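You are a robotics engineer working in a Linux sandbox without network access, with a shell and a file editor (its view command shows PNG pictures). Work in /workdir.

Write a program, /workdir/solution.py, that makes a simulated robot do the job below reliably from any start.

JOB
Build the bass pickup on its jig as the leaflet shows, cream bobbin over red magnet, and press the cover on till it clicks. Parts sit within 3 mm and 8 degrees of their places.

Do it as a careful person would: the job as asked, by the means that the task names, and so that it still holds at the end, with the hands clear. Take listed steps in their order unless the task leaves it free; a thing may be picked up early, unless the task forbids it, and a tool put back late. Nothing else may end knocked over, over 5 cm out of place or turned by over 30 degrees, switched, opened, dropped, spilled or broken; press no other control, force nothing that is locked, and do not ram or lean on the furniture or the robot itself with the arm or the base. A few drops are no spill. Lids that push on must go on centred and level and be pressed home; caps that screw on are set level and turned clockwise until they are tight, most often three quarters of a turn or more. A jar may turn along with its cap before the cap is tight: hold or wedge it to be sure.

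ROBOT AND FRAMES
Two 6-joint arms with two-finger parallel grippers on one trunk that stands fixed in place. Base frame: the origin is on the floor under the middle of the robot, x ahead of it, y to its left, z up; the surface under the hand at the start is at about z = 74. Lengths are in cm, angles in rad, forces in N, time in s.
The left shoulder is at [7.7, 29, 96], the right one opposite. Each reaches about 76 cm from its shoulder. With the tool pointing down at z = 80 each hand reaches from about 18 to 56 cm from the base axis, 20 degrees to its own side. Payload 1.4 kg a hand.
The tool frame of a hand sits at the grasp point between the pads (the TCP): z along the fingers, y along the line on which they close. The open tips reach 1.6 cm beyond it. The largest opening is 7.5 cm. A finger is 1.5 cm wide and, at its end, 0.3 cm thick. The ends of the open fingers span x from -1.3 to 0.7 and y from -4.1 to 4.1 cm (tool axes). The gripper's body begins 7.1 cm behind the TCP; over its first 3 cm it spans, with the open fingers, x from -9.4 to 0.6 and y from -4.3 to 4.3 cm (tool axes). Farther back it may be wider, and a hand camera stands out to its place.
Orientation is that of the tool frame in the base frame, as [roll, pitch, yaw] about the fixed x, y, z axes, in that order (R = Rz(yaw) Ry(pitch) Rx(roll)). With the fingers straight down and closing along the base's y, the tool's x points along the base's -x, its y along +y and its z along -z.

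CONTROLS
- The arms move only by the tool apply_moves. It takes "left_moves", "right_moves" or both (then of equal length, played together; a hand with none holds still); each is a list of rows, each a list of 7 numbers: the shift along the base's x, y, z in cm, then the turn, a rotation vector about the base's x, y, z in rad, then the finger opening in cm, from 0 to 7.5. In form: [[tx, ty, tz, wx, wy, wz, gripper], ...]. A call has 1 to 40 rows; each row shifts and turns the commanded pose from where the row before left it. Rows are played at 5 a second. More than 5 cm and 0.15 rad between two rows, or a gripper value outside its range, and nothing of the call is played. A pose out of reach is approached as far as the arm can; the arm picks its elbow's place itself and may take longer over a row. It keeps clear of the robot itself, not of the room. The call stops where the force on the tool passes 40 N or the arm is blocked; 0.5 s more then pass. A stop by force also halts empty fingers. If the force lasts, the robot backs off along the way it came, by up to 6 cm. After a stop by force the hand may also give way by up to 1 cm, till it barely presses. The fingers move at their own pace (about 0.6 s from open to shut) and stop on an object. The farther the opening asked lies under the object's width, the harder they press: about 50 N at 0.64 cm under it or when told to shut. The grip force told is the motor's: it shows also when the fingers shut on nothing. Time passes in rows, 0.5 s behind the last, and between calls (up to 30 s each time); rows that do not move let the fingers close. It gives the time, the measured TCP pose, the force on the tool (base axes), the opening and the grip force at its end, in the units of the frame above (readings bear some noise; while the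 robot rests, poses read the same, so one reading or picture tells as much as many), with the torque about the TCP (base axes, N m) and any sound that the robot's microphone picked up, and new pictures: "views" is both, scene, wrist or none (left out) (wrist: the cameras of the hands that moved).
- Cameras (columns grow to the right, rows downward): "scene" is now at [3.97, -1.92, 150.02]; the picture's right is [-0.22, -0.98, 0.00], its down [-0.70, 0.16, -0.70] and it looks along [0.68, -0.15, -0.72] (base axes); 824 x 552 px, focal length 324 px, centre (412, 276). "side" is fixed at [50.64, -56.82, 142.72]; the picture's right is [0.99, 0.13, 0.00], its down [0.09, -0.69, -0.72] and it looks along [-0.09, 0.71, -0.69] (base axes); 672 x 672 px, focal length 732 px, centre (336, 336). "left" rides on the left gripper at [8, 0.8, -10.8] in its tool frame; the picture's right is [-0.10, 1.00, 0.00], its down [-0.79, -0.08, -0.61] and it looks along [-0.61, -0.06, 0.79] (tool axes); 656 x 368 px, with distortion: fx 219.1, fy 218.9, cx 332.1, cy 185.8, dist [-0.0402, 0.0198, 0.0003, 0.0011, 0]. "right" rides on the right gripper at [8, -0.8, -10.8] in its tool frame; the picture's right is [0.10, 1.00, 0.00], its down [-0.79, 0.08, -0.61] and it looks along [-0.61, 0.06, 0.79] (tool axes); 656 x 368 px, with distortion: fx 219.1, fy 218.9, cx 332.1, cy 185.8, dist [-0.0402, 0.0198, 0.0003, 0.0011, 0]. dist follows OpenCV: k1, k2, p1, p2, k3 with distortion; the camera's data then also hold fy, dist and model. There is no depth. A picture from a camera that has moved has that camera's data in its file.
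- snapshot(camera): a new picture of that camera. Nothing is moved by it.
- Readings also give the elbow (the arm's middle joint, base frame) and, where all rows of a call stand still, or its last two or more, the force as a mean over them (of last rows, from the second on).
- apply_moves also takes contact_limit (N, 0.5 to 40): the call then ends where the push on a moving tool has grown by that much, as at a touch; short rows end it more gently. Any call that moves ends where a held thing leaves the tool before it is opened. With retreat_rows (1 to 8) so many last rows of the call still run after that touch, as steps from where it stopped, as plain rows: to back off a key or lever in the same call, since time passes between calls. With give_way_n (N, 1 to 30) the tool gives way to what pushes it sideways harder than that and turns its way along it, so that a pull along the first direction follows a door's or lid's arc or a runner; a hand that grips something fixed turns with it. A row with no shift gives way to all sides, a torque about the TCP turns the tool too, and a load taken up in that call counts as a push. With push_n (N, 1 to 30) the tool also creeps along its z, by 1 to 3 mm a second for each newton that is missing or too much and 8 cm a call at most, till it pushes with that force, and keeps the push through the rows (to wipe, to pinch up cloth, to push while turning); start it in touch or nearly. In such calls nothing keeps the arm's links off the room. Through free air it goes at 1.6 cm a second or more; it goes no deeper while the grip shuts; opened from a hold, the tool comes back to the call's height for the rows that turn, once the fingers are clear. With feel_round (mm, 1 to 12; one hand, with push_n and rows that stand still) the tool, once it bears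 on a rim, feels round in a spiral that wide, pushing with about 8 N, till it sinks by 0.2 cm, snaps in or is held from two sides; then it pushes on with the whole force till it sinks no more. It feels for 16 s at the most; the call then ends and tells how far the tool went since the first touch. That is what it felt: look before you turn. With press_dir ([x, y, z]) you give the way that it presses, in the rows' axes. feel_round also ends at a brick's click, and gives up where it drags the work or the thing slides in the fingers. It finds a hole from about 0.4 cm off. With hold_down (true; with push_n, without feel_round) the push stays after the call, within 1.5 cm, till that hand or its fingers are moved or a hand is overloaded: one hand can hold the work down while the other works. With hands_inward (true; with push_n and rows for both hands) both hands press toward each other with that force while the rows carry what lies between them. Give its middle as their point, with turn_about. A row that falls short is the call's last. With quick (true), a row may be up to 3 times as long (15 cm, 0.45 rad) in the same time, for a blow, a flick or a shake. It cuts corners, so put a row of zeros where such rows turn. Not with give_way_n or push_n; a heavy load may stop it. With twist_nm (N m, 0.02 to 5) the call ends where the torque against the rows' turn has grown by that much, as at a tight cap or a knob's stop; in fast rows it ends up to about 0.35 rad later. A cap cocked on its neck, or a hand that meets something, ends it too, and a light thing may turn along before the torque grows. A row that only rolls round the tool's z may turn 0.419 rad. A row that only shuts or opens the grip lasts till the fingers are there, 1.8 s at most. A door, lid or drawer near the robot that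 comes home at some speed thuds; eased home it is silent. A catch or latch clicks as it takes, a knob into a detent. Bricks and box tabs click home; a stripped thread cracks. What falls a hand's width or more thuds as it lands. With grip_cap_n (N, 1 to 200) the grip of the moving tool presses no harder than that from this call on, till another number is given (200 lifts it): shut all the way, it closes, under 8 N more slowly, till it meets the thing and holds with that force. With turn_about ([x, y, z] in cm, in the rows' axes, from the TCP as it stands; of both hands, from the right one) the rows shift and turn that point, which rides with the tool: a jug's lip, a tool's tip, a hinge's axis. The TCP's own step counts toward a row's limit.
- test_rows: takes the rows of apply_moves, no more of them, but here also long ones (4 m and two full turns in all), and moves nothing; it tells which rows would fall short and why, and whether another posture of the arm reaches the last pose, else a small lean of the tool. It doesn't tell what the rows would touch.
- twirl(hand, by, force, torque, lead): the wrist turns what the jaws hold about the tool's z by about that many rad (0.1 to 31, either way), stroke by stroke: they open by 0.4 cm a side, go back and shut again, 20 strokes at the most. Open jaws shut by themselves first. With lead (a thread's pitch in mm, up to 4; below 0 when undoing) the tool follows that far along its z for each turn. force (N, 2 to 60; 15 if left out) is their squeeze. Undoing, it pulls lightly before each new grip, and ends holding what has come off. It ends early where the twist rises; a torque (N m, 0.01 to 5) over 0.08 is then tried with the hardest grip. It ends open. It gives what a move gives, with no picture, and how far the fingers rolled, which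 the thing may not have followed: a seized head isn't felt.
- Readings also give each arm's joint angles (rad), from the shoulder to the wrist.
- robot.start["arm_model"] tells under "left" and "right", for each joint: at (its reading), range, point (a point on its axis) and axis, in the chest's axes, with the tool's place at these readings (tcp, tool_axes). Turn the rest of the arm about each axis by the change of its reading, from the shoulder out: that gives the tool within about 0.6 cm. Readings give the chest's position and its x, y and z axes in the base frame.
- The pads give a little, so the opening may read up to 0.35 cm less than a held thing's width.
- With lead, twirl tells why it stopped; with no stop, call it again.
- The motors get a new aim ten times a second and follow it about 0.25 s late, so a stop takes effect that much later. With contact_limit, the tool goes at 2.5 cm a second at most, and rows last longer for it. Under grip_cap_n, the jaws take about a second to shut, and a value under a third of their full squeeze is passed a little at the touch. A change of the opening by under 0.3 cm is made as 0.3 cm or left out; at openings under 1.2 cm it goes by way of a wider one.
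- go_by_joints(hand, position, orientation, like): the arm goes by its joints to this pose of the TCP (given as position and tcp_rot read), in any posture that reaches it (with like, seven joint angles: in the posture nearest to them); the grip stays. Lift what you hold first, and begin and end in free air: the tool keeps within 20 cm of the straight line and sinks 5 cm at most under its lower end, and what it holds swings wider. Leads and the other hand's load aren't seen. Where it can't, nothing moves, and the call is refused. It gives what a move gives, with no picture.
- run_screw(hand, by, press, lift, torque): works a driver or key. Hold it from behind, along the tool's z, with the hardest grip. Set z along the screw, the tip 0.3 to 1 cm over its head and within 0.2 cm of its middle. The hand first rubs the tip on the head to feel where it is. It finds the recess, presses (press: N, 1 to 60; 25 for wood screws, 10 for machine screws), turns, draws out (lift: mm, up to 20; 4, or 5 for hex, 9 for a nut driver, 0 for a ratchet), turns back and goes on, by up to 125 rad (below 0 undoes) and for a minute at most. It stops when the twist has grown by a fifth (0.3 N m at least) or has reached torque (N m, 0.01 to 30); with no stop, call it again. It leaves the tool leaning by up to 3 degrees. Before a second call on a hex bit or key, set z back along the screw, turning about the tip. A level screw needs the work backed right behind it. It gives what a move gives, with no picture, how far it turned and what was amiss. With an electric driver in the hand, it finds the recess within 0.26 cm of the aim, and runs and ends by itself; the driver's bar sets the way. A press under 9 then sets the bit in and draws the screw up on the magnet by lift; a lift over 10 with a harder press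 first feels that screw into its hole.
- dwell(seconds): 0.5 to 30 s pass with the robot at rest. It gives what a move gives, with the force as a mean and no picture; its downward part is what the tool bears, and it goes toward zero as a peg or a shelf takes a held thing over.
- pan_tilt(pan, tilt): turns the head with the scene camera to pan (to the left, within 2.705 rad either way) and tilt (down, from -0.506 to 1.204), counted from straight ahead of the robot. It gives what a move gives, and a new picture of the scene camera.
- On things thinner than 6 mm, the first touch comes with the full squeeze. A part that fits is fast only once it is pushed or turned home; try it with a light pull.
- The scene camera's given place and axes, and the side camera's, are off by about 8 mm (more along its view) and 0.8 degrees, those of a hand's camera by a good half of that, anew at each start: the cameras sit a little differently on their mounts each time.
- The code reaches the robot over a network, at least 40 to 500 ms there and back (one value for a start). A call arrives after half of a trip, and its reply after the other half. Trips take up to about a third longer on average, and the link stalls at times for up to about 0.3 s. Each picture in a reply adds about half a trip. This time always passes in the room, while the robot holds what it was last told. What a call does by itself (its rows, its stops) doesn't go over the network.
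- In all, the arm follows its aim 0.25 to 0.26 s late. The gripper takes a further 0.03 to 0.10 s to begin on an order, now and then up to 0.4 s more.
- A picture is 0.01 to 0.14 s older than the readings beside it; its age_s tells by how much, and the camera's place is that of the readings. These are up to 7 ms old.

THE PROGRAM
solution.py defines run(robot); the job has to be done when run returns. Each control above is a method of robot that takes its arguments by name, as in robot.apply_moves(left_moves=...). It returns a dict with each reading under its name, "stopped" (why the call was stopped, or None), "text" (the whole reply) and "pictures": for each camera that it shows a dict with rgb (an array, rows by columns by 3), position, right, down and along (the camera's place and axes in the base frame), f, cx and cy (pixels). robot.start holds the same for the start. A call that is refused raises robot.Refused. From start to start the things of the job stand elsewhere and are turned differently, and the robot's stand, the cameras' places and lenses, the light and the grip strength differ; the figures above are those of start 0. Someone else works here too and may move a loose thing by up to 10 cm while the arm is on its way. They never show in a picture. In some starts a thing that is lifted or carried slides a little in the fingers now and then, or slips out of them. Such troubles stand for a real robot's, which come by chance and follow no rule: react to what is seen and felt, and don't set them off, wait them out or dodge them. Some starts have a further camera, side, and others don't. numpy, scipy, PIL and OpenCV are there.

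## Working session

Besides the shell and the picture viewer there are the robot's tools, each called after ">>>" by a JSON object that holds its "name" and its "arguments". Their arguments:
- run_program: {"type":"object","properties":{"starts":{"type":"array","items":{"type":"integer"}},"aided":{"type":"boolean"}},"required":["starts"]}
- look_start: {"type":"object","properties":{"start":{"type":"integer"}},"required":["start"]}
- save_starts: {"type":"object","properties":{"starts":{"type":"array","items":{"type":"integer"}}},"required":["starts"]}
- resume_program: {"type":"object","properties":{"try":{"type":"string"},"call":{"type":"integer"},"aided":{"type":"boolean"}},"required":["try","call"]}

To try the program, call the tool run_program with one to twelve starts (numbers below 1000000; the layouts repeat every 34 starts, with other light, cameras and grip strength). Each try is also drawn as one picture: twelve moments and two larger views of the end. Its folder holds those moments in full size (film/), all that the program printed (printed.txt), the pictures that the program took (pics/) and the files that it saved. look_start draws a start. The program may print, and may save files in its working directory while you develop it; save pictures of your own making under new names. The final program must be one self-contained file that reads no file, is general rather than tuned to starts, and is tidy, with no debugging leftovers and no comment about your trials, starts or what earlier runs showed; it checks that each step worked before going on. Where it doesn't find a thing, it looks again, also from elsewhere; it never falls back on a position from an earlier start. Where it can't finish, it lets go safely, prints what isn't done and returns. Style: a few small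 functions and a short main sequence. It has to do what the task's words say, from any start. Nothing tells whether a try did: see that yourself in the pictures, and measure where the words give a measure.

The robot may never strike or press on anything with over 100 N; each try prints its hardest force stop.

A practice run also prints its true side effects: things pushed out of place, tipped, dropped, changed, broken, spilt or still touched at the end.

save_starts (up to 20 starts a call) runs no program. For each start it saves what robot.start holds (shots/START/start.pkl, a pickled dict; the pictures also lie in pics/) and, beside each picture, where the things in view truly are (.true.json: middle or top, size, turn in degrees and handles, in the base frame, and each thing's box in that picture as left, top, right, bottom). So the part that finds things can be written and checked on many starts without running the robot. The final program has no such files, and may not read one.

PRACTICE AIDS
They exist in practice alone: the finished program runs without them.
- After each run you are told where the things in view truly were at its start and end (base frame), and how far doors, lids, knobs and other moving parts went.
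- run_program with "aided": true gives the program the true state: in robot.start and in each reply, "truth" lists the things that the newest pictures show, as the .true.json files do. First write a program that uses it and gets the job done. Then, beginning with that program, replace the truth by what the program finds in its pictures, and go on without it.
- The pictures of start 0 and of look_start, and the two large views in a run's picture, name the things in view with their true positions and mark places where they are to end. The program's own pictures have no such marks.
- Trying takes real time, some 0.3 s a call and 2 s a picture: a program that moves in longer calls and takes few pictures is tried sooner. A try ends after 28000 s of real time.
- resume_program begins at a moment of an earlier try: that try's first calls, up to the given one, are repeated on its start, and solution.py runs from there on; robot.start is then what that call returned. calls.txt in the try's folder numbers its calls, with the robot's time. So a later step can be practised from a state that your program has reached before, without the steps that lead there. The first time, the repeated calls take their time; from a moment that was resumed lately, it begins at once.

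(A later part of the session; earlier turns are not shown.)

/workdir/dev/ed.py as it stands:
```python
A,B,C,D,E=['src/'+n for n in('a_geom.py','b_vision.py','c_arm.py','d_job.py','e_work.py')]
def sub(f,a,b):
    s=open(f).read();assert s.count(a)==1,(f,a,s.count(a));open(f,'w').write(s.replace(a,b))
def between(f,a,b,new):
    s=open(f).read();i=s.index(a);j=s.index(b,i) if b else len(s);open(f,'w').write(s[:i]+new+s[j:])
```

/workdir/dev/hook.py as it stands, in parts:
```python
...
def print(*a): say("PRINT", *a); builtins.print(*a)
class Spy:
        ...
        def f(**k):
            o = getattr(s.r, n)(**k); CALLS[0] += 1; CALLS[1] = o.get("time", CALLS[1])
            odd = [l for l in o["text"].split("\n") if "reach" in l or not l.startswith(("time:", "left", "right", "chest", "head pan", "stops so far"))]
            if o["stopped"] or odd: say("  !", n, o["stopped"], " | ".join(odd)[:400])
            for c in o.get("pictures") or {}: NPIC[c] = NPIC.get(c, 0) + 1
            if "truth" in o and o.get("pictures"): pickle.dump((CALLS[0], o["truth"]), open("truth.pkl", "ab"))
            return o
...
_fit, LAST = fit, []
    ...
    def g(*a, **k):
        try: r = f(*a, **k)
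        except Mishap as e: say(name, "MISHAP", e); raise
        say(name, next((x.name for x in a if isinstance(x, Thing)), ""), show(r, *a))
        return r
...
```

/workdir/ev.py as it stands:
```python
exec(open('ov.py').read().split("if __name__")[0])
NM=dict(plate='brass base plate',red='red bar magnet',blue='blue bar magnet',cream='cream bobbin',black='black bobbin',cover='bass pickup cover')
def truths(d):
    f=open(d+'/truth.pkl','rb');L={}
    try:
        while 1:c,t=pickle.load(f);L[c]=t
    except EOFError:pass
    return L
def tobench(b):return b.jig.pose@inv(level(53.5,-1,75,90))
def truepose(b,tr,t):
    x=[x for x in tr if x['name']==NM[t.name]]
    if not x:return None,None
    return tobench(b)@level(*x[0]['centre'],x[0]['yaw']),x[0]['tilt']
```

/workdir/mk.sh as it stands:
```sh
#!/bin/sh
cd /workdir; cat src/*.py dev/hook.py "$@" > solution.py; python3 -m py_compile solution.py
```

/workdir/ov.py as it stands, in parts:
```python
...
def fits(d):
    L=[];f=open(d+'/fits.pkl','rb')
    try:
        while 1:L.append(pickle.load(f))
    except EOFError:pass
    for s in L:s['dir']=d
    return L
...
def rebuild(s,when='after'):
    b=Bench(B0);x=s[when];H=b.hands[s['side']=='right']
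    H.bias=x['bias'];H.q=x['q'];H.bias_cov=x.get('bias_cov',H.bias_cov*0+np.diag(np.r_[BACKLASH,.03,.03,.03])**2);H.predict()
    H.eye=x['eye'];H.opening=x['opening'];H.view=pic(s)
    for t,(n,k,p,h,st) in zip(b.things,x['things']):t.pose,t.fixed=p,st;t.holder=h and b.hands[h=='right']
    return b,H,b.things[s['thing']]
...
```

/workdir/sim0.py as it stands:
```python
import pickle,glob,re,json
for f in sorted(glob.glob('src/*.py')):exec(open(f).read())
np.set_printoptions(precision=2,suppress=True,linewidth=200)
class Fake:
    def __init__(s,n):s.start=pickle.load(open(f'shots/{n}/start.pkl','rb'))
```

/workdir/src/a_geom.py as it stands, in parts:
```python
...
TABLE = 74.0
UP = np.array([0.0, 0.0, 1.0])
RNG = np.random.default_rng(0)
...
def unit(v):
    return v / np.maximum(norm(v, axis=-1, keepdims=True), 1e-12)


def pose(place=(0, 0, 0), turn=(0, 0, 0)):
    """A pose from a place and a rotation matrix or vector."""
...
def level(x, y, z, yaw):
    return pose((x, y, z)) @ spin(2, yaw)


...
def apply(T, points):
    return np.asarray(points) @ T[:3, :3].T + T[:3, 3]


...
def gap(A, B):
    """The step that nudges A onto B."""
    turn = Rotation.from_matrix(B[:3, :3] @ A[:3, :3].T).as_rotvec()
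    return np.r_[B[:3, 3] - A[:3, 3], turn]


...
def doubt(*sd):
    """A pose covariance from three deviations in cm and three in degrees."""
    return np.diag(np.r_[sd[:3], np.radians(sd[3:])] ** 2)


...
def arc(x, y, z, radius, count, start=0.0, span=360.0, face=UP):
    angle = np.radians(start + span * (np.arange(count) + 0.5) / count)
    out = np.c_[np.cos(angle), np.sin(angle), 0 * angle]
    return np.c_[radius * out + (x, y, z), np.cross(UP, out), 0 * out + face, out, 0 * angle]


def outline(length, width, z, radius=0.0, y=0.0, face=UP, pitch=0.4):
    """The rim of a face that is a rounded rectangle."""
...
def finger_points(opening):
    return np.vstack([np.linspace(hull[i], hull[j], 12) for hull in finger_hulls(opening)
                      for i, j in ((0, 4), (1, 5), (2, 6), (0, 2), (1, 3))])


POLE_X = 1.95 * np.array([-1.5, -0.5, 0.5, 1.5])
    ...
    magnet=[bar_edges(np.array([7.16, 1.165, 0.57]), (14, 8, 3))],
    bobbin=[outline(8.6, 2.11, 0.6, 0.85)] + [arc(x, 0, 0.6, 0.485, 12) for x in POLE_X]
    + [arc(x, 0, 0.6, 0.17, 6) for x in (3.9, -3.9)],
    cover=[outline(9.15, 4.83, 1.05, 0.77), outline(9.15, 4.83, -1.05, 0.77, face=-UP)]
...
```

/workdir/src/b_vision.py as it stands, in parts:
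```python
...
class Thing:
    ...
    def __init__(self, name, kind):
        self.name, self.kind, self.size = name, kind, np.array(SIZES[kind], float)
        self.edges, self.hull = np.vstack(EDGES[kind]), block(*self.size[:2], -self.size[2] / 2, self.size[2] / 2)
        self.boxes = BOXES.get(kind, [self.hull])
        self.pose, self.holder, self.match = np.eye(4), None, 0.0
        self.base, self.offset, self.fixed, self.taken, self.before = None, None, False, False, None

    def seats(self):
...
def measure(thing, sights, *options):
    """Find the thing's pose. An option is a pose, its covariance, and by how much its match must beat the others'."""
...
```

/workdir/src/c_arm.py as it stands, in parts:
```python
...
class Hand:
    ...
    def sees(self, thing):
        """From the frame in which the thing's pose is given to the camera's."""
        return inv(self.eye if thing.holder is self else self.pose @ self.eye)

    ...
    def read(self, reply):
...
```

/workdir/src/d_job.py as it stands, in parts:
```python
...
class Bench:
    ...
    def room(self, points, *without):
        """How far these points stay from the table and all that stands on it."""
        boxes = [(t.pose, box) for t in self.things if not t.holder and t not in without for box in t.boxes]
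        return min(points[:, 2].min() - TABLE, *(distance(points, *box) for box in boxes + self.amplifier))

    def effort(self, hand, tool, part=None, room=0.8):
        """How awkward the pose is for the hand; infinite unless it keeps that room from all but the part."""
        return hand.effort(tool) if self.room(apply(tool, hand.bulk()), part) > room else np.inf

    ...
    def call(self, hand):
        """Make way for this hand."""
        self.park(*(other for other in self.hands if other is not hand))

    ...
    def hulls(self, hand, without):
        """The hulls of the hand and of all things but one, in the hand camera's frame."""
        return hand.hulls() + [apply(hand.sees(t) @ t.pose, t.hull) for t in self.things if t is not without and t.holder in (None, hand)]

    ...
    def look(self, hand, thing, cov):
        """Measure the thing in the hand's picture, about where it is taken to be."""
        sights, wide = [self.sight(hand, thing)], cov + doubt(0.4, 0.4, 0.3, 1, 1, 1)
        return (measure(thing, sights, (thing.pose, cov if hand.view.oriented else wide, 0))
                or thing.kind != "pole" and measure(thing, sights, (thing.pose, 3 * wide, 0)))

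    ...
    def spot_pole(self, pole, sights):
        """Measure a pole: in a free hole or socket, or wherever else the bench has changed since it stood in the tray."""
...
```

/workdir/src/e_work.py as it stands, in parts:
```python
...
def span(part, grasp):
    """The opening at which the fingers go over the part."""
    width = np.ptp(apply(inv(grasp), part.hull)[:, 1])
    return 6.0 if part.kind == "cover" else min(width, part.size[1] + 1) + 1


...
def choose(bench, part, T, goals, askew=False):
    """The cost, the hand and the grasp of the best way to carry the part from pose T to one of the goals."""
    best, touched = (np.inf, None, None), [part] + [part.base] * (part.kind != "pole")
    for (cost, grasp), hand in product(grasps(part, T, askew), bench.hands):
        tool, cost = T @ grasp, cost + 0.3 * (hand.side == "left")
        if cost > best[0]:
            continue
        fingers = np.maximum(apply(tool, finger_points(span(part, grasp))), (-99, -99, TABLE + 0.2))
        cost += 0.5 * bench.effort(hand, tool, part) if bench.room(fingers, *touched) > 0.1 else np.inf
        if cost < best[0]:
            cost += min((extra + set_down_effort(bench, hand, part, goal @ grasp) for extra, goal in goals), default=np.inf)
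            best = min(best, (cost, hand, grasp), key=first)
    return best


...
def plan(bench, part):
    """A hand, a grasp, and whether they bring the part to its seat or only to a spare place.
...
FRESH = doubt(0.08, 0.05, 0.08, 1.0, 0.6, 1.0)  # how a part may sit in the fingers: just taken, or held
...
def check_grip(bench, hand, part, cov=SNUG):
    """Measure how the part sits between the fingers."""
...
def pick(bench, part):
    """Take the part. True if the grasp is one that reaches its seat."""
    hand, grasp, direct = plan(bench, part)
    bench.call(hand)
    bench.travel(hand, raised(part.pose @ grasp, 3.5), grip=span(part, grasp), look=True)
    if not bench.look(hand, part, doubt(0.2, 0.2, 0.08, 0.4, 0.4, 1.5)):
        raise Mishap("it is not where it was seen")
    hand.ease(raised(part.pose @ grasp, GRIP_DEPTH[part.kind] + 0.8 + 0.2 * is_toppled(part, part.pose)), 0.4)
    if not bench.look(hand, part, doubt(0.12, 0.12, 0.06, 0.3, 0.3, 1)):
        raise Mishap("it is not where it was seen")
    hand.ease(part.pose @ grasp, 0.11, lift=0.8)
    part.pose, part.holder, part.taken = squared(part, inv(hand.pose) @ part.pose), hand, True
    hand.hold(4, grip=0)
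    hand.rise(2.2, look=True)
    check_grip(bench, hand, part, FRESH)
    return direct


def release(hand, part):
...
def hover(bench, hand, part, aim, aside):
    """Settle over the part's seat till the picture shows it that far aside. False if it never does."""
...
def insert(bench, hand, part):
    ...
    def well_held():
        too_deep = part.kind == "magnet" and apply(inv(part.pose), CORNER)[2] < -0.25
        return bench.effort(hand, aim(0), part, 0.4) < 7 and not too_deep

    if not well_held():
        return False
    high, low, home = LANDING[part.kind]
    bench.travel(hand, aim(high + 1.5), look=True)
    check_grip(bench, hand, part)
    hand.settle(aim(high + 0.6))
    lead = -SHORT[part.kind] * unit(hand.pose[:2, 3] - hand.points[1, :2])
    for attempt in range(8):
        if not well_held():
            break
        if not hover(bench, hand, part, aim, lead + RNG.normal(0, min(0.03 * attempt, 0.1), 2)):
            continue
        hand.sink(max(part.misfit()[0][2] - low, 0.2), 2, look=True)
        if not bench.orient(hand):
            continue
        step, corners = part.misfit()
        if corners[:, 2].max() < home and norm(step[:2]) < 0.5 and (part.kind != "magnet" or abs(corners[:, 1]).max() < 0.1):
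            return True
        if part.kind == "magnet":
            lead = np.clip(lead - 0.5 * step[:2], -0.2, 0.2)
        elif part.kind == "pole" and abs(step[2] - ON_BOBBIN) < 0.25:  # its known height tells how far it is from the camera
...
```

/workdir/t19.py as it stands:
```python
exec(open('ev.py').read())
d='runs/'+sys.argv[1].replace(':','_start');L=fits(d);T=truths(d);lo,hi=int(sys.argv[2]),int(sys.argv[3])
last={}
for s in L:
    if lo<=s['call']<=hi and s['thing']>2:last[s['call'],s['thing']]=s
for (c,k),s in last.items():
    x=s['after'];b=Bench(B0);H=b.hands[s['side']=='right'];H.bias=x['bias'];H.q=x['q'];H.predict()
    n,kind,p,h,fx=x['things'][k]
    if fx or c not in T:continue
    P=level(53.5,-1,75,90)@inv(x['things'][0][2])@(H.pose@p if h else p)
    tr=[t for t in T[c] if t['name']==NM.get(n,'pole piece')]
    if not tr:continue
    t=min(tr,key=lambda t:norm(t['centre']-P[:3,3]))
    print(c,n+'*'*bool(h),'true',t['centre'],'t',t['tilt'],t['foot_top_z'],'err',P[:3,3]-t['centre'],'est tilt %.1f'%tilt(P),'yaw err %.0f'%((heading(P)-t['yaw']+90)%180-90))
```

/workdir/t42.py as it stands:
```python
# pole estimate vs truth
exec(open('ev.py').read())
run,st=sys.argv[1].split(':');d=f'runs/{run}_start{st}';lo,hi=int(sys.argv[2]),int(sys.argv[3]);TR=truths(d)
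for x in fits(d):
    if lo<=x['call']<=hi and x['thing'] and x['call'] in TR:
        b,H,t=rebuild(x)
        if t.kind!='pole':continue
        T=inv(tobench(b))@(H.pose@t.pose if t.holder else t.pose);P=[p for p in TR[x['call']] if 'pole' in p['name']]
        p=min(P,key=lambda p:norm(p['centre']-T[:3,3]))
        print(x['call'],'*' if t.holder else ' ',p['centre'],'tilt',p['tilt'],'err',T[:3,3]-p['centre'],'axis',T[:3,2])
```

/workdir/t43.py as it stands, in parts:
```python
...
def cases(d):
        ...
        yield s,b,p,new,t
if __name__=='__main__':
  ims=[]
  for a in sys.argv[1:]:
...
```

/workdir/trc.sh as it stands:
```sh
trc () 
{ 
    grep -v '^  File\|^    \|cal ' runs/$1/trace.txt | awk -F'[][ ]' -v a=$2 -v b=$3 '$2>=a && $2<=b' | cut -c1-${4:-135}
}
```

```bash
cd /workdir; . ./trc.sh; grep -n "DROPPED" runs/022_start45/trace.txt; trc 022_start45 318 336 150 | head -12; python3 t42.py 022:45 318 336 | tail -2; echo; trc 022_start43 150 240 150 | grep -v "release" | cut -c1-150 | head -40
```

```text
78:[173 464s] DROPPED pole 2 0.0
95:[213 570s] DROPPED pole 6 0.0
120:[276 735s] DROPPED pole 5 0.0
144:[319 851s] DROPPED pole 6 0.0
[319 851s] DROPPED pole 6 0.0
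[319 851s] PRINT pole: injected: the held thing left the tool; trying again
[325 866s]   r pole 0.13#0 [0.62/579 dh 0.09] d 0.00/0.0 at[54.35 -0.47 74.9 ] 0 0
[325 866s]   r pole 0.43#12(0.14)  d 3.97/24.7 at[57.15 -2.44 76.91] 25 0
[325 866s] plan MISHAP no grasp reaches it
[325 866s] pick MISHAP no grasp reaches it
[325 866s] PRINT pole: no grasp reaches it; trying again
[331 884s]   r pole 0.15#0 [0.62/574 dh 0.06] d 0.00/0.0 at[57.15 -2.44 76.91] 25 0
[331 884s]   r pole 0.47#12(0.15)  d 0.03/0.0 at[57.16 -2.47 76.91] 25 0
[331 884s] plan MISHAP no grasp reaches it
[331 884s] pick MISHAP no grasp reaches it
[331 884s] PRINT pole: no grasp reaches it; trying again
331   [56.4, -2.8, 77.0] tilt 150 err [-0.15 -0.04 -0.09] axis [ 0. -0.  1.]
331   [56.4, -2.8, 77.0] tilt 150 err [-0.14 -0.07 -0.09] axis [ 0. -0.  1.]

[152 411s]   r cream 0.71#5(0.00) [0.69/325 dh 0.10] d 0.11/0.3 OFF[-0.02 -0.02  0.01  0.01 -0.02  0.09]
[152 411s] install cream True
[154 415s]   r black 0.45#4(0.46) [0.65/429 dh 0.25] d 0.03/0.1 at[45.99 -7.82 74.62] 90 0
[154 415s] plan black right True tilt 42 yaw 90 at [0.   0.   0.18] q [ 17.  43. 102.  19.  49. -63.]
[155 420s]   r black 0.62#0 [0.63/367 dh 0.14] d 0.11/0.0 at[45.99 -7.71 74.57] 90 0
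[157 424s]   r black 0.64#0 [0.57/276 dh 0.13] d 0.06/0.0 at[45.97 -7.66 74.58] 90 0
[161 434s]   r black* 0.52#0 [0.59/348 dh 0.14] d 0.09/0.4 
[161 434s] pick black open 1.98 corner [-0.03 -0.01  0.09]
[167 453s]   LAND [0.65/291 dh 0.09] 0.02/-0.01 0.08/0.02 0.14/-0.10 0.05/-0.09 from [-0.05 -0.08  1.06] to [ 0.03 -0.06  0.75  0.6  -0.12  0.01] F2.8
[171 465s]   LAND [0.64/290 dh 0.08] 0.13/0.08 0.08/-0.02 0.05/0.06 from [-0.   -0.09  1.18] to [ 0.08 -0.06  0.71  0.12 -0.22 -0.14] F3.1
[173 472s]   LAND [0.63/291 dh 0.08] 0.07/0.10 from [-0.08 -0.01  1.2 ] to [ 0.05 -0.06  0.73  0.35 -0.16  0.14] F4.2
[176 481s]   LAND [0.62/289 dh 0.19] 0.07/0.09 0.10/-0.04 from [-0.01 -0.18  1.1 ] to [ 0.07 -0.1   0.7   0.42  0.2   0.07] F3.5
[180 493s]   LAND [0.61/290 dh 0.05] 0.11/0.07 0.09/-0.03 0.07/0.02 from [-0.09 -0.23  1.18] to [ 0.02 -0.17  0.73  0.56  0.03  0.07] F4.0
[183 503s]   LAND [0.59/292 dh 0.05] 0.04/-0.24 0.03/0.11 from [0.01 0.04 1.27] to [0.05 0.06 0.68 0.34 0.05 0.11] F6.2
[185 508s]   LAND [0.60/289 dh 0.09] 0.02/0.05 from [-0.12  0.01  1.13] to [-0.03  0.07  0.68  0.27 -0.02  0.25] F3.5
[188 518s]   LAND [0.61/296 dh 0.07] 0.01/0.06 0.05/-0.02 from [0.17 0.04 1.13] to [ 0.31  0.11  0.67  0.3  -0.43 -0.  ] F4.1
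[196 537s] put_aside black None
[199 543s]   r black 0.54#4(0.54) [0.71/277 dh 0.12] d 0.17/0.5 at[38.87 -0.08 74.72] 90 0
[199 543s] plan black right True tilt 43 yaw 90 at [0.   0.   0.18] q [ 32.  37. 115.   1.  54. -46.]
[200 547s]   r black 0.61#0 [0.76/222 dh 0.11] d 0.04/0.1 at[38.87 -0.07 74.68] 90 0
[202 551s]   r black 0.63#0 [0.68/190 dh 0.10] d 0.03/0.1 at[38.86 -0.04 74.69] 90 0
[206 561s]   r black* 0.54#0 [0.73/218 dh 0.07] d 0.09/0.7 
[206 561s] pick black open 1.98 corner [-0.01 -0.01  0.05]
[211 577s]   LAND [0.59/291 dh 0.16] 0.03/-0.05 0.03/-0.26 0.06/0.17 0.07/-0.02 from [-0.11 -0.02  1.12] to [ 0.1   0.08  0.68  0.43 -0.39 -0.12] F5.0
[214 586s]   LAND [0.60/291 dh 0.07] 0.05/0.03 0.03/-0.06 from [-0.05 -0.05  1.07] to [ 0.06  0.01  0.68  0.3  -0.25  0.18] F4.7
[216 592s]   LAND [0.59/288 dh 0.08] 0.05/0.01 from [-0.12  0.    1.1 ] to [-0.04  0.04  0.69  0.31 -0.34  0.2 ] F3.0
[219 601s]   LAND [0.58/291 dh 0.09] 0.11/0.14 0.05/0.04 from [-0.1  -0.04  1.17] to [ 0.06  0.08  0.68  0.4  -0.33 -0.1 ] F4.7
[222 611s]   LAND [0.58/290 dh 0.11] 0.08/0.00 0.03/-0.11 from [-0.09  0.    1.02] to [ 0.04  0.08  0.68  0.3  -0.08  0.22] F3.2
[228 630s]   LAND [0.61/290 dh 0.04] 0.10/0.21 0.10/-0.01 0.18/-0.42 0.07/0.18 from [ 0.17 -0.14  1.34] to [ 0.28 -0.06  0.67  0.37 -0.52  0.08] F3.9
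[232 642s]   LAND [0.55/291 dh 0.07] 0.07/0.03 0.16/0.25 0.02/-0.03 from [-0.16  0.07  1.12] to [ 0.03  0.17  0.51  0.3  -0.53 -0.07] F4.2
[238 653s]   r black 0.57#5(0.00) [0.65/379 dh 0.06] d 0.71/0.2 OFF[ 0.01  0.01 -0.04 -0.01 -0.01 -0.01]
[238 653s] install black True
```

```bash
cd /workdir; python3 t19.py 022:43 154 238 | cut -c1-120 | awk 'NR%3==1'; python3 ov.py 3 230,90,440,260 2 022:43 166 -166
```

```text
154 black true [45.5, -8.8, 74.6] t 0 [74.0, 75.2] err [-0.01 -0.02  0.02] est tilt 0.1 yaw err -0
161 black* true [45.6, -8.8, 76.9] t 0 [76.3, 77.5] err [-0.    0.14  0.  ] est tilt 0.5 yaw err -0
165 black* true [54.6, -1.3, 78.5] t 0 [77.9, 79.1] err [-0.02  0.14 -0.02] est tilt 0.3 yaw err 0
169 black* true [54.6, -1.1, 78.6] t 0 [78.0, 79.2] err [ 0.    0.13 -0.02] est tilt 0.0 yaw err 0
174 black* true [54.6, -1.3, 78.7] t 0 [78.1, 79.3] err [ 0.04  0.2  -0.08] est tilt 0.2 yaw err 0
178 black* true [54.5, -1.4, 78.6] t 0 [78.0, 79.2] err [-0.03  0.15 -0.02] est tilt 0.2 yaw err 0
182 black* true [54.6, -1.2, 78.8] t 1 [78.2, 79.4] err [ 0.01  0.23 -0.07] est tilt 0.1 yaw err 0
187 black* true [54.7, -1.2, 78.7] t 1 [78.0, 79.3] err [ 0.06  0.23 -0.11] est tilt 0.1 yaw err 0
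202 black true [38.4, -1.1, 74.6] t 0 [74.0, 75.2] err [-0.04  0.06  0.09] est tilt 0.1 yaw err -1
209 black* true [54.6, -1.2, 78.9] t 1 [78.2, 79.5] err [ 0.05  0.22 -0.09] est tilt 0.2 yaw err 0
213 black* true [54.5, -1.3, 78.6] t 0 [78.0, 79.2] err [ 0.05  0.24 -0.07] est tilt 0.2 yaw err 0
218 black* true [54.4, -1.3, 78.7] t 1 [78.1, 79.3] err [ 0.09  0.25 -0.08] est tilt 0.1 yaw err 0
223 black* true [54.6, -1.4, 78.5] t 0 [77.9, 79.2] err [ 0.05  0.21 -0.03] est tilt 0.5 yaw err -0
226 black* true [54.5, -1.4, 78.2] t 1 [77.6, 78.9] err [ 0.03  0.19 -0.03] est tilt 0.4 yaw err 1
230 black* true [54.5, -1.1, 78.9] t 1 [78.3, 79.6] err [ 0.09  0.22 -0.04] est tilt 0.1 yaw err 0
```

View /workdir/m0.png

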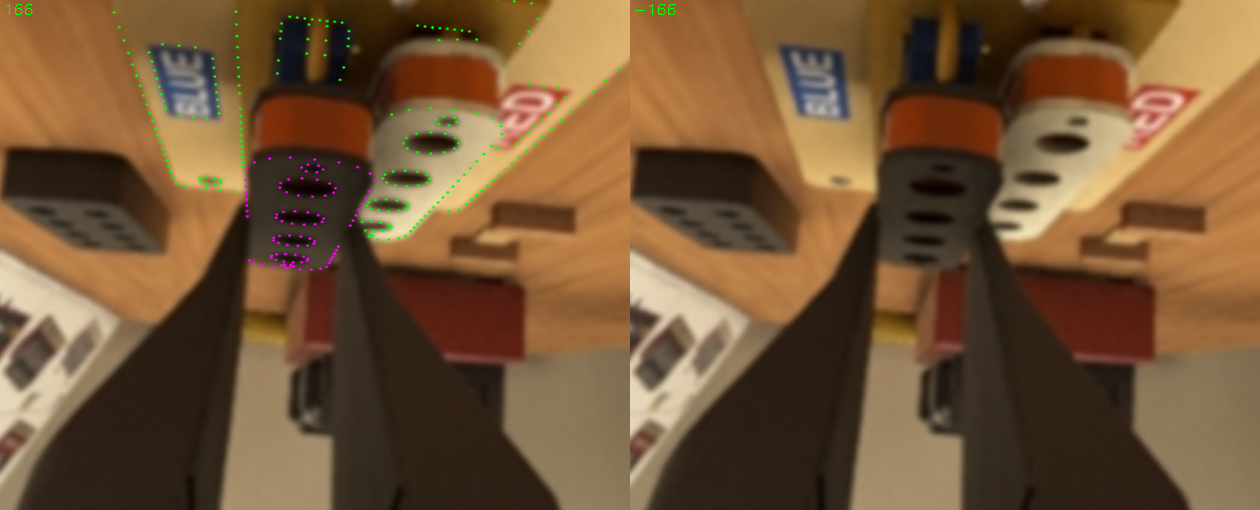

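```bash
cd /workdir; cat > t49.py <<'E'
# bias of held-part fits for alternative edge models
exec(open('ev.py').read())
import glob
KIND=sys.argv[1]
holes=[arc(x, 0, 0.6, 0.485, 12) for x in POLE_X]+[arc(x, 0, 0.6, 0.17, 6) for x in (3.9, -3.9)]
def O(z,face=UP):return outline(8.6,2.11,z,0.85,face=face)
def back(e):
    e=e.copy();return e
M={'old':[O(.6)]+holes,'low':[O(.6),O(-.6,-UP)]+holes}
for t in (0.1,0.15):M[f't{t}']=[O(.6),O(.6-t,-UP),O(-.6,-UP)]+holes
M['t.12only']=[O(.6),O(.48,-UP)]+holes
R={k:[] for k in M};N=[]
for d in sorted(sum((glob.glob(f'runs/{r}_start*') for r in sys.argv[2:]),[])):
    TR=truths(d);cnt={}
    for x in fits(d):
        if not x['thing'] or x['call'] not in TR:continue
        th=x['after']['things'][x['thing']]
        if th[1]!=KIND or not th[3]:continue
        cnt[th[0]]=cnt.get(th[0],0)+1
        if cnt[th[0]]>6 or cnt[th[0]]<2:continue
        b,H,t=rebuild(x);TT,tl=truepose(b,TR[x['call']],t)
        if TT is None:continue
        p0=t.pose;N.append((d,t.name))
        for k,e in M.items():
            t.edges=np.vstack(e);t.pose=p0.copy();t.pose[:3,3]=(inv(H.pose)@TT)[:3,3]
            for _ in range(2):measure(t,[(H.view,H.sees(t),b.hulls(H,t))],(t.pose,FRESH,0))
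            er=(H.pose@t.pose)[:3,3]-TT[:3,3];u=unit((H.pose@H.eye)[:3,2]*(1,1,0))
            R[k].append((er@u,er@np.cross(UP,u),er[2],t.match))
for name in ('cream','black'):
  for k in M:
    r=np.array(R[k]);G=np.array([r[[n==g for n in N]].mean(0) for g in sorted(set(N)) if g[1]==name])
    print(name,k,len(G),'mean',G.mean(0).round(2),'sd',G.std(0).round(2),'along',G[:,0].round(2))
E
python3 t49.py bobbin 019 021 022 2>&1 | cut -c1-220
```

```text
cream old 16 mean [-0.    0.01  0.05  0.74] sd [0.03 0.03 0.02 0.05] along [-0.04 -0.01 -0.   -0.01 -0.01 -0.   -0.04 -0.03  0.04 -0.03  0.03 -0.04  0.02 -0.01  0.01  0.06]
cream low 16 mean [-0.04  0.01  0.06  0.74] sd [0.04 0.03 0.02 0.05] along [-0.07 -0.04 -0.04 -0.04 -0.06 -0.04 -0.12 -0.07  0.01 -0.07 -0.01 -0.1  -0.02 -0.03 -0.03  0.02]
cream t0.1 16 mean [-0.05  0.01  0.07  0.7 ] sd [0.04 0.03 0.02 0.05] along [-0.07 -0.04 -0.04 -0.04 -0.06 -0.04 -0.12 -0.08  0.   -0.07 -0.01 -0.1  -0.03 -0.03 -0.03  0.02]
cream t0.15 16 mean [-0.05  0.01  0.07  0.73] sd [0.04 0.03 0.02 0.05] along [-0.08 -0.04 -0.04 -0.05 -0.07 -0.04 -0.12 -0.08  0.01 -0.08 -0.01 -0.1  -0.03 -0.04 -0.03  0.02]
cream t.12only 16 mean [-0.03  0.01  0.06  0.7 ] sd [0.03 0.03 0.02 0.05] along [-0.07 -0.04 -0.04 -0.05 -0.05 -0.02 -0.05 -0.07  0.01 -0.06  0.01 -0.04 -0.03 -0.05 -0.01  0.04]
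black old 16 mean [ 0.06 -0.    0.01  0.61] sd [0.04 0.04 0.02 0.07] along [ 0.    0.07  0.07  0.09  0.08  0.03  0.11  0.12  0.06  0.09  0.01  0.05  0.07  0.05  0.11 -0.03]
black low 16 mean [ 0.05 -0.    0.02  0.59] sd [0.03 0.04 0.02 0.07] along [-0.02  0.06  0.04  0.07  0.06  0.03  0.09  0.09  0.08  0.09  0.01  0.04  0.05  0.05  0.08 -0.01]
black t0.1 16 mean [ 0.04 -0.    0.02  0.57] sd [0.03 0.04 0.02 0.06] along [-0.03  0.05  0.04  0.06  0.05  0.03  0.07  0.09  0.07  0.08  0.01  0.04  0.05  0.04  0.08 -0.02]
black t0.15 16 mean [ 0.04 -0.    0.02  0.59] sd [0.03 0.04 0.02 0.06] along [-0.03  0.04  0.03  0.06  0.06  0.03  0.08  0.08  0.08  0.09  0.01  0.03  0.05  0.04  0.07 -0.02]
black t.12only 16 mean [ 0.02 -0.    0.02  0.59] sd [0.04 0.04 0.02 0.06] along [-0.04  0.03  0.04  0.05  0.05 -0.    0.06  0.09  0.02  0.06 -0.02  0.01  0.03  0.01  0.08 -0.07]
```

```bash
cd /workdir; python3 - <<'E'
exec(open('dev/ed.py').read())
sub(A,'''    bobbin=[outline(8.6, 2.11, 0.6, 0.85)] + [arc(x, 0, 0.6, 0.485, 12) for x in POLE_X]
    + [arc(x, 0, 0.6, 0.17, 6) for x in (3.9, -3.9)],''','''    bobbin=[outline(8.6, 2.11, 0.6, 0.85), outline(8.6, 2.11, 0.48, 0.85, face=-UP)]
    + [arc(x, 0, 0.6, 0.485, 12) for x in POLE_X] + [arc(x, 0, 0.6, 0.17, 6) for x in (3.9, -3.9)],''')
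sub(B,'''        self.base, self.offset, self.fixed, self.taken, self.before = None, None, False, False, None
''','''        self.base = self.offset = None  # the thing on which it belongs, and its pose on that
        self.fixed = self.taken = False  # whether it serves as a landmark, and whether a hand has had it
        self.before = None  # a pole's pose in the tray, with sights of the bench at that time
        self.missed = []  # the poses of the tool at grasps that have failed
''')
sub(D,"cov + doubt(0.4, 0.4, 0.3, 1, 1, 1)","cov + doubt(0.4, 0.4, 0.1, 1, 1, 1)")
sub(E,'''        fingers = np.maximum(apply(tool, finger_points(span(part, grasp))), (-99, -99, TABLE + 0.2))
        cost += 0.5 * bench.effort(hand, tool, part) if bench.room(fingers, *touched) > 0.1 else np.inf
''','''        room = bench.room(np.maximum(apply(tool, finger_points(span(part, grasp))), (-99, -99, TABLE + 0.2)), *touched)
        cost += 0.7 * sum(norm(gap(tool, missed) * (1, 1, 1, 5, 5, 5)) < 1 for missed in part.missed)
        cost += 0 if room > 0.1 else 40 - 60 * room if room > -0.3 else np.inf
        if cost < best[0]:
            cost += 0.5 * bench.effort(hand, tool, part)
''')
sub(E,'''    hand, grasp, direct = plan(bench, part)
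    bench.call(hand)
''','''    hand, grasp, direct = plan(bench, part)
    part.missed.append(part.pose @ grasp)
    bench.call(hand)
''')
sub(E,'''    check_grip(bench, hand, part, FRESH)
    return direct
''','''    check_grip(bench, hand, part, FRESH)
    part.missed.pop()
    return direct
''')
sub(E,'''    for attempt in range(8):
        if not well_held():
            break
        if not hover(bench, hand, part, aim, lead + RNG.normal(0, min(0.03 * attempt, 0.1), 2)):
            continue
''','''    sweep = unit((hand.pose @ hand.eye)[:2, 2]) * (part.kind not in ("magnet", "pole"))  # the camera is least sure of depth
    for attempt, depth in enumerate((0, 0, 0.1, -0.1, 0.2, -0.2, 0.1, -0.1)):
        if not well_held():
            break
        if not hover(bench, hand, part, aim, lead + depth * sweep + RNG.normal(0, min(0.03 * attempt, 0.06), 2)):
            continue
''')
E
./mk.sh; . ./trc.sh; grep -n "PRINT" runs/022_start41/trace.txt runs/022_start43/trace.txt | cut -c1-120; trc 022_start41 355 420 150 | grep -v release | head -40
```

```text
runs/022_start41/trace.txt:129:[293 791s] PRINT pole: injected: the held thing left the tool; trying again
runs/022_start41/trace.txt:147:[331 890s] PRINT pole: injected: the held thing left the tool; trying again
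runs/022_start41/trace.txt:153:[338 913s] PRINT pole: it is not where it was seen; trying again
runs/022_start41/trace.txt:160:[348 942s] PRINT pole: it is not where it was seen; trying again
runs/022_start41/trace.txt:175:[377 1026s] PRINT pole: it is not where it was seen; trying again
runs/022_start41/trace.txt:196:[423 1152s] PRINT pole: injected: the held thing left the tool; trying again
runs/022_start41/trace.txt:212:[468 1259s] PRINT The pickup is built and its cover has clicked.
runs/022_start43/trace.txt:51:[110 309s] PRINT blue: it is not where it was seen; trying again
runs/022_start43/trace.txt:139:[325 878s] PRINT pole: injected: the held thing left the tool; trying again
runs/022_start43/trace.txt:150:[344 928s] PRINT pole: injected: the held thing left the tool; trying again
runs/022_start43/trace.txt:176:[403 1094s] PRINT pole: it is not in the hand; trying again
runs/022_start43/trace.txt:186:[421 1146s] PRINT pole: injected: the held thing left the tool; trying again
runs/022_start43/trace.txt:214:[481 1310s] PRINT pole: injected: the held thing left the tool; trying again
runs/022_start43/trace.txt:242:[541 1461s] PRINT pole: injected: the held thing left the tool; trying again
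runs/022_start43/trace.txt:275:[624 1665s] PRINT The pickup is built and its cover has clicked.
[356 959s]   r pole 0.20#0 [0.66/609 dh 0.07] d 0.00/0.0 at[ 59.1  -12.29  74.54] -89 92
[356 959s]   r pole 0.41#8(0.19)  d 0.14/6.1 at[ 59.15 -12.18  74.46] 96 90
[356 959s] plan pole right False tilt 30 yaw 83 at [0.27 0.   0.  ] q [ 14.  73.  41.  54.  60. -64.]
[357 968s]   r pole 0.60#0 [0.65/419 dh 0.40] d 0.03/0.2 at[ 59.15 -12.2   74.46] 96 90
[359 973s]   r pole 0.57#0 [0.73/279 dh 0.03] d 0.03/0.1 at[ 59.15 -12.17  74.47] 96 90
[362 980s]   r pole* 0.48#0 [0.64/393 dh 0.21] d 0.13/0.5 
[362 980s] pick pole open 0.8 corner [ 0.36  0.02 -0.11]
[369 1002s] put_aside pole None
[376 1020s]   r pole 0.22#0 [0.68/599 dh 0.02] d 0.00/0.0 at[38.94 -1.83 75.32] 110 162
[376 1020s]   r pole 0.60#1(0.22)  d 0.42/167.9 at[38.92 -1.93 74.92] 25 0
[376 1020s] plan pole right True tilt 30 yaw 25 at [0.   0.   0.35] q [ 43.  34. 114.   1.  97.  18.]
[377 1026s]   r pole 0.05#0 [0.67/348 dh 0.11] d 0.00/0.0 at[38.92 -1.93 74.92] 25 0
[377 1026s] pick MISHAP it is not where it was seen
[377 1026s] PRINT pole: it is not where it was seen; trying again
[384 1043s]   r pole 0.23#0 [0.67/598 dh 0.04] d 26.68/0.2 at[ 59.66 -18.7   75.35] 25 0
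[384 1043s]   r pole 0.52#1(0.23)  d 20.41/0.2 at[47.25 -2.5  74.9 ] 25 0
[384 1043s] plan pole right True tilt 30 yaw 25 at [0.   0.   0.35] q [35. 44. 96.  9. 94. 11.]
[385 1049s]   r pole 0.51#0 [0.69/439 dh 0.07] d 0.04/0.1 at[47.22 -2.53 74.9 ] 25 0
[388 1057s]   r pole 0.55#0 [0.65/370 dh 0.23] d 0.03/0.1 at[47.2  -2.55 74.9 ] 25 0
[394 1074s]   r pole* 0.56#0 [0.66/398 dh 0.16] d 0.08/0.2 
[394 1074s] pick pole open 0.8 corner [-0.05  0.01  0.4 ]
[395 1076s]   r pole* 0.42#0 [0.64/527 dh 0.15] d 0.00/0.0 
[398 1086s]   r pole* 0.41#0 [0.63/485 dh 0.03] d 0.00/0.0 
[400 1092s]   LAND [0.57/482 dh 0.07] 0.09/0.00 0.12/0.06 0.07/-0.21 0.06/0.05 from [-0.13 -0.13  1.65] to [ 0.18 -0.05  1.24  0.44 -0.58 -0.09] F4.4
[405 1109s]   LAND [0.62/466 dh 0.09] 0.08/0.08 0.08/0.06 0.08/-0.04 0.09/0.14 from [-0.17 -0.01  1.76] to [-0.04 -0.02  0.32  0.39 -0.11  0.23] F0.9
[415 1129s]   r pole 0.52#0 [0.67/593 dh 0.04] d 0.35/0.6 OFF[-0.04 -0.01 -0.02  0.28 -0.67  0.  ]
[415 1129s] install pole True
[415 1129s] plan pole right True tilt 30 yaw 25 at [0.   0.   0.35] q [15. 55. 72. 21. 84. -6.]
[416 1135s]   r pole 0.53#0 [0.62/555 dh 0.20] d 0.07/0.1 at[ 59.67 -14.98  75.51] 25 0
[418 1139s]   r pole 0.50#0 [0.59/541 dh 0.05] d 0.01/0.0 at[ 59.66 -14.98  75.52] 25 0
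```

```bash
cd /workdir; . ./trc.sh; trc 022_start41 331 349 130 | grep -v release;  python3 t42.py 022:41 331 356 | cut -c1-100; echo; trc 022_start43 344 440 130 | grep -v release | grep -v "pole 0.[0-2].#0"; python3 t42.py 022:43 350 440 | cut -c1-100 | awk '$1!=l{print} {l=$1}'
```

```text
[331 890s] DROPPED pole 4 0.0
[331 890s] PRINT pole: injected: the held thing left the tool; trying again
[337 905s]   r pole 0.22#0 [0.67/614 dh 0.10] d 11.70/25.0 at[ 59.66 -18.7   75.36] 25 0
[337 905s]   r pole 0.40#7(0.23)  d 6.42/107.6 at[ 58.76 -12.39  74.62] -87 92
[337 905s] plan pole right False tilt 38 yaw 89 at [0.27 0.   0.  ] q [ 11.  71.  45.  53.  51. -73.]
[338 913s]   r pole 0.19#0 [0.61/454 dh 0.39] d 0.00/0.0 at[ 58.76 -12.39  74.62] -87 92
[338 913s] pick MISHAP it is not where it was seen
[338 913s] PRINT pole: it is not where it was seen; trying again
[345 929s]   r pole 0.19#0 [0.67/606 dh 0.06] d 0.00/0.0 at[ 58.76 -12.39  74.62] -87 92
[345 929s]   r pole 0.37#7(0.19)  d 0.11/1.5 at[ 58.83 -12.33  74.55] -89 92
[345 929s] plan pole right False tilt 33 yaw 91 at [0.27 0.   0.  ] q [ 13.  75.  36.  60.  56. -73.]
[346 938s]   r pole 0.40#0 [0.66/344 dh 0.40] d 0.28/0.4 at[ 59.1  -12.29  74.54] -89 92
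[348 942s]   r pole 0.00#0 [0.71/271 dh 0.11] d 0.00/0.0 at[ 59.1  -12.29  74.54] -89 92
[348 942s] pick MISHAP it is not where it was seen
[348 942s] PRINT pole: it is not where it was seen; trying again
337   [59.4, -14.1, 75.5] tilt 0 err [-0.04 -3.8  -0.14] axis [-0.  0.  1.]
337   [58.8, -11.4, 74.5] tilt 90 err [-0.34 -0.19  0.12] axis [ 0.01  1.   -0.03]
338   [58.8, -11.4, 74.5] tilt 90 err [-0.34 -0.19  0.12] axis [ 0.01  1.   -0.03]
345   [58.8, -11.4, 74.5] tilt 90 err [-0.34 -0.19  0.12] axis [ 0.01  1.   -0.03]
345   [58.8, -11.4, 74.5] tilt 90 err [-0.27 -0.13  0.05] axis [-0.01  1.   -0.04]
346   [58.8, -11.4, 74.5] tilt 90 err [ 0.   -0.09  0.04] axis [-0.02  1.   -0.04]
348   [58.8, -11.4, 74.5] tilt 90 err [ 0.   -0.09  0.04] axis [-0.02  1.   -0.04]
356   [58.8, -11.4, 74.5] tilt 90 err [ 0.   -0.09  0.04] axis [-0.02  1.   -0.04]
356   [58.8, -11.4, 74.5] tilt 90 err [ 0.05  0.02 -0.04] axis [-0.12  0.99  0.  ]

[344 928s] DROPPED pole 2 0.0
[344 928s] PRINT pole: injected: the held thing left the tool; trying again
[350 942s]   r pole 0.50#11(0.14)  d 11.81/178.7 at[40.88  1.64 74.53] 5 92
[350 942s] plan pole right False tilt 42 yaw -2 at [0.27 0.   0.  ] q [ 50.  41. 109.   1. 121.  48.]
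[351 948s]   r pole 0.32#0 [0.56/351 dh 0.24] d 0.17/0.8 at[40.77  1.77 74.51] 5 92
[357 962s]   r pole* 0.57#0 [0.55/301 dh 0.14] d 0.07/0.3 
[357 962s] pick pole open 0.79 corner [0.4  0.03 0.07]
[364 982s] put_aside pole None
[371 999s]   r pole 0.30#0 [0.62/554 dh 0.04] d 14.24/85.4 OFF[-0.    0.06  0.06  0.24  0.43  0.  ]
[371 999s]   r pole 0.49#4(0.30)  d 14.14/0.5 at[39.36 -0.04 74.94] 25 0
[371 999s] plan pole right True tilt 30 yaw 25 at [0.   0.   0.35] q [ 44.  35. 112.   3.  98.  20.]
[372 1006s]   r pole 0.37#0 [0.57/376 dh 0.14] d 0.08/0.1 at[39.33 -0.12 74.93] 25 0
[375 1013s]   r pole 0.35#0 [0.58/350 dh 0.18] d 0.04/0.0 at[39.36 -0.14 74.93] 25 0
[379 1023s]   r pole* 0.39#0 [0.56/427 dh 0.11] d 0.09/0.3 
[379 1023s] pick pole open 0.79 corner [0.1  0.01 0.28]
[380 1026s]   r pole* 0.37#0 [0.58/460 dh 0.18] d 0.01/0.1 
[383 1035s]   LAND [0.58/436 dh 0.06] 0.14/-0.15 0.15/-0.00 0.21/0.01 0.03/-0.05 from [-0.12 -0.13  1.53] to [-0.12 -0.05  0.44  0
[393 1055s]   r pole 0.40#0 [0.60/564 dh 0.01] d 0.48/0.5 OFF[-0.01  0.   -0.02  0.46 -0.43 -0.  ]
[393 1055s]   r pole 0.36#12(0.40)  d 0.94/125.0 OFF[ -0.43   0.33   0.75 -95.79  27.19  74.84]
[393 1055s] plan pole left False tilt 30 yaw -57 at [0.27 0.   0.  ] q [ 29.  53.  71.  31.  77. -23.]
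[396 1076s]   l pole 0.35#0 [0.63/567 dh 0.10] d 0.17/0.4 OFF[ -0.3    0.44   0.76 -95.99  26.84  75.17]
[399 1084s]   l pole 0.33#0 [0.58/496 dh 0.23] d 0.02/0.3 OFF[ -0.31   0.43   0.75 -96.09  26.63  75.37]
[403 1094s] pick MISHAP it is not in the hand
[403 1094s] PRINT pole: it is not in the hand; trying again
[411 1114s]   r pole 0.41#0 [0.62/551 dh 0.03] d 3.05/25.3 OFF[ 0.02 -0.04  0.06  0.54  0.06  0.  ]
[411 1114s]   r pole 0.39#6(0.41)  d 0.67/96.9 OFF[ -0.17  -0.07   0.7  119.38  32.96 111.28]
[411 1114s] plan pole right False tilt 35 yaw 5 at [0.27 0.   0.  ] q [ 38.  53.  72.  23. 107.  32.]
[418 1135s]   r pole* 0.37#0 [0.59/510 dh 0.17] d 0.10/0.2 
[418 1135s] pick pole open 0.79 corner [ 0.27 -0.01  0.01]
[421 1146s] DROPPED pole 4 0.0
[421 1146s] put_aside MISHAP injected: the held thing left the tool
[421 1146s] PRINT pole: injected: the held thing left the tool; trying again
[428 1165s]   r pole 0.34#8(0.16)  d 2.16/129.2 at[39.92 -2.88 74.47] 108 89
[428 1165s] plan pole right False tilt 41 yaw 106 at [0.27 0.   0.  ] q [ 27.  43. 103.  24.  49. -71.]
[436 1191s]   r pole* 0.51#0 [0.64/335 dh 0.16] d 0.09/0.2 
[436 1191s] pick pole open 0.79 corner [ 0.34 -0.   -0.04]
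350   [54.5, 1.9, 77.7] tilt 0 err [-2.38  0.04 -2.8 ] axis [0. 0. 1.]
351   [40.3, 0.8, 74.5] tilt 90 err [-0.03 -0.03  0.01] axis [-1.    0.02 -0.03]
353   [40.3, 0.8, 74.5] tilt 90 err [-0.04 -0.04  0.01] axis [-1.    0.02 -0.03]
357 * [40.4, 0.7, 76.8] tilt 90 err [-0.01  0.08  0.09] axis [-1.    0.02 -0.02]
371   [54.5, 1.9, 77.7] tilt 0 err [-2.12  0.05  0.11] axis [ 0.01 -0.    1.  ]
372   [38.9, -1.1, 74.9] tilt 180 err [-0.07 -0.02  0.03] axis [-0. -0.  1.]
375   [38.9, -1.1, 74.9] tilt 180 err [-0.04 -0.04  0.03] axis [-0. -0.  1.]
379 * [39.1, -0.9, 77.4] tilt 179 err [-0.   -0.03  0.04] axis [ 0. -0.  1.]
380 * [52.6, 2.1, 81.6] tilt 179 err [-0.05 -0.    0.13] axis [-0.01 -0.01  1.  ]
382 * [52.3, 1.8, 79.2] tilt 179 err [-0.05 -0.03  0.08] axis [-0.  0.  1.]
393   [52.3, 1.9, 77.7] tilt 180 err [ 0.08 -0.01  0.03] axis [-0.01 -0.01  1.  ]
396   [52.3, 1.9, 77.7] tilt 180 err [-0.21  0.43  0.81] axis [-0.55  0.83 -0.  ]
399   [52.3, 1.9, 77.7] tilt 180 err [-0.23  0.42  0.8 ] axis [-0.55  0.83 -0.  ]
411   [52.4, 1.8, 77.7] tilt 180 err [0.01 0.05 0.11] axis [ 0.   -0.01  1.  ]
412   [52.4, 1.8, 77.7] tilt 180 err [-0.21  0.05  0.76] axis [ 0.99  0.09 -0.09]
415   [52.4, 1.8, 77.7] tilt 180 err [-0.22  0.04  0.74] axis [ 0.99  0.09 -0.09]
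418 * [52.5, 1.9, 80.1] tilt 175 err [-0.32 -0.05  0.57] axis [ 0.99  0.09 -0.09]
428   [39.5, -3.9, 74.5] tilt 90 err [0.02 2.13 0.4 ] axis [0. 0. 1.]
429   [39.5, -3.9, 74.5] tilt 90 err [-0.04  0.01 -0.04] axis [-0.28  0.96  0.02]
431   [39.5, -3.9, 74.5] tilt 90 err [-0.07  0.04 -0.03] axis [-0.28  0.96  0.02]
436 * [39.8, -3.7, 77.1] tilt 90 err [-0.05  0.03 -0.02] axis [-0.28  0.96  0.02]
```

```bash
cd /workdir; cat t43.py | head -30; cat > t50.py <<'E'
exec(open('t43.py').read().split("if __name__=='__main__':\n  ims")[0])
_measure=measure;_fit=fit;LAST=[];LOG=[]
def fit(*a,**k):r=_fit(*a,**k);LAST.append(r);return r
def measure(th,sights,*o):
    if LOG:return True
    LAST.clear();r=_measure(th,sights,*o);k=[f.match for f in LAST].index(th.match)
    LOG.append((len(o),th.match,-o[k][2],LAST[k].pose));return r
for a in sys.argv[1:]:
    d='runs/'+a.replace(':','_start');good=[];bad=[];last=None
    for s,b,p,new,t in cases(d):
        if t['centre']==last:continue
        last=t['centre']
        for q in b.poles[:s['pole']]:q.before=(level(0,0,70,0),None)
        LOG.clear();b.spot_pole(p,new);n,m,o,T=LOG[0]
        if n>25:continue
        T=inv(tobench(b))@T
        (good if norm(T[:3,3]-t['centre'])<0.35 else bad).append(f"{m:.2f}+{o:.2f}"+(f"@{s['call']}" if m+o>.5 and norm(T[:3,3]-t['centre'])>=0.35 else ''))
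    print(a,'good',*good,'| bad',*bad,flush=True)
E
(python3 t50.py 022:40 022:41 022:42 > /tmp/o0 2>&1 &  python3 t50.py 022:43 022:45 021:21 021:6 > /tmp/o1 2>&1; wait); cat /tmp/o0 /tmp/o1
```

```text
# replay the pole search: t43.py run:start [show calls]
exec(open('ev.py').read())
def surveys(d):
    f=open(d+'/survey.pkl','rb');S=[]
    try:
        while 1:S.append(pickle.load(f))
    except EOFError:pass
    return S
def sights_of(L,s):
    X=[x for x in L if x['call']<=s['call'] and x['thing']==0][-s['n']:];out=[]
    X=X[-3:]+X[:-3]
    for x in X:
        b,H,_=rebuild(x);b.tray.fixed=True;p=b.poles[s['pole']];out.append((H.view,H.sees(p),b.hulls(H,p)))
    return b,out
def cases(d):
    L=fits(d);S=surveys(d);TR=truths(d);ref={}
    for i,s in enumerate(S):
        k=s['pole']
        if k not in ref:
            ref[k]=S[i-1] if i else s
            if not i:continue
        b0,old=sights_of(L,ref[k]);b,new=sights_of(L,s);p=b.poles[k];p.before=b0.poles[k].pose,old[:3];p.taken=True
        t0=[x['centre'] for x in TR[ref[k]['call']] if 'pole' in x['name']]
        t=[x for x in TR[s['call']] if 'pole' in x['name']]
        t=max(t,key=lambda x:min(norm(np.subtract(x['centre'],y)) for y in t0)+.01*(norm(apply(tobench(b),x['centre'])-p.before[0][:3,3])<.3))
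        yield s,b,p,new,t
if __name__=='__main__':
  ims=[]
  for a in sys.argv[1:]:
    if not a.isdigit():d='runs/'+a.replace(':','_start');continue
022:40 good 0.52+0.23 0.62+0.28 0.60+0.28 0.60+0.28 0.48+0.16 0.51+0.15 0.51+0.16 0.47+0.25 0.53+0.17 | bad 0.17+0.19 0.20+0.23 0.35+0.19@350 0.14+0.19
022:41 good 0.61+0.28 0.65+0.28 0.61+0.27 0.62+0.27 0.48+0.14 0.50+0.18 0.52+0.16 0.52+0.18 | bad 0.35+0.17@299 0.23+0.19 0.22+0.19 0.24+0.19
022:42 good 0.67+0.27 0.68+0.27 0.65+0.28 0.67+0.28 0.57+0.19 0.59+0.17 0.60+0.18 0.61+0.16 | bad 0.31+0.13 0.23+0.19 0.17+0.15
022:43 good 0.55+0.27 0.57+0.29 0.60+0.28 0.65+0.29 0.40+0.13 0.42+0.11 0.45+0.13 0.44+0.14 0.45+0.14 0.44+0.15 | bad 0.13+0.21 0.30+0.07 0.16+0.21 0.15+0.21 0.23+0.19 0.28+0.18 0.17+0.18
022:45 good 0.53+0.29 0.57+0.30 0.57+0.28 0.64+0.29 | bad 0.24+0.14 0.13+0.20 0.13+0.20
021:21 good 0.57+0.27 0.67+0.29 0.67+0.28 | bad 0.23+0.20
021:6 good | bad 0.28+0.14
```

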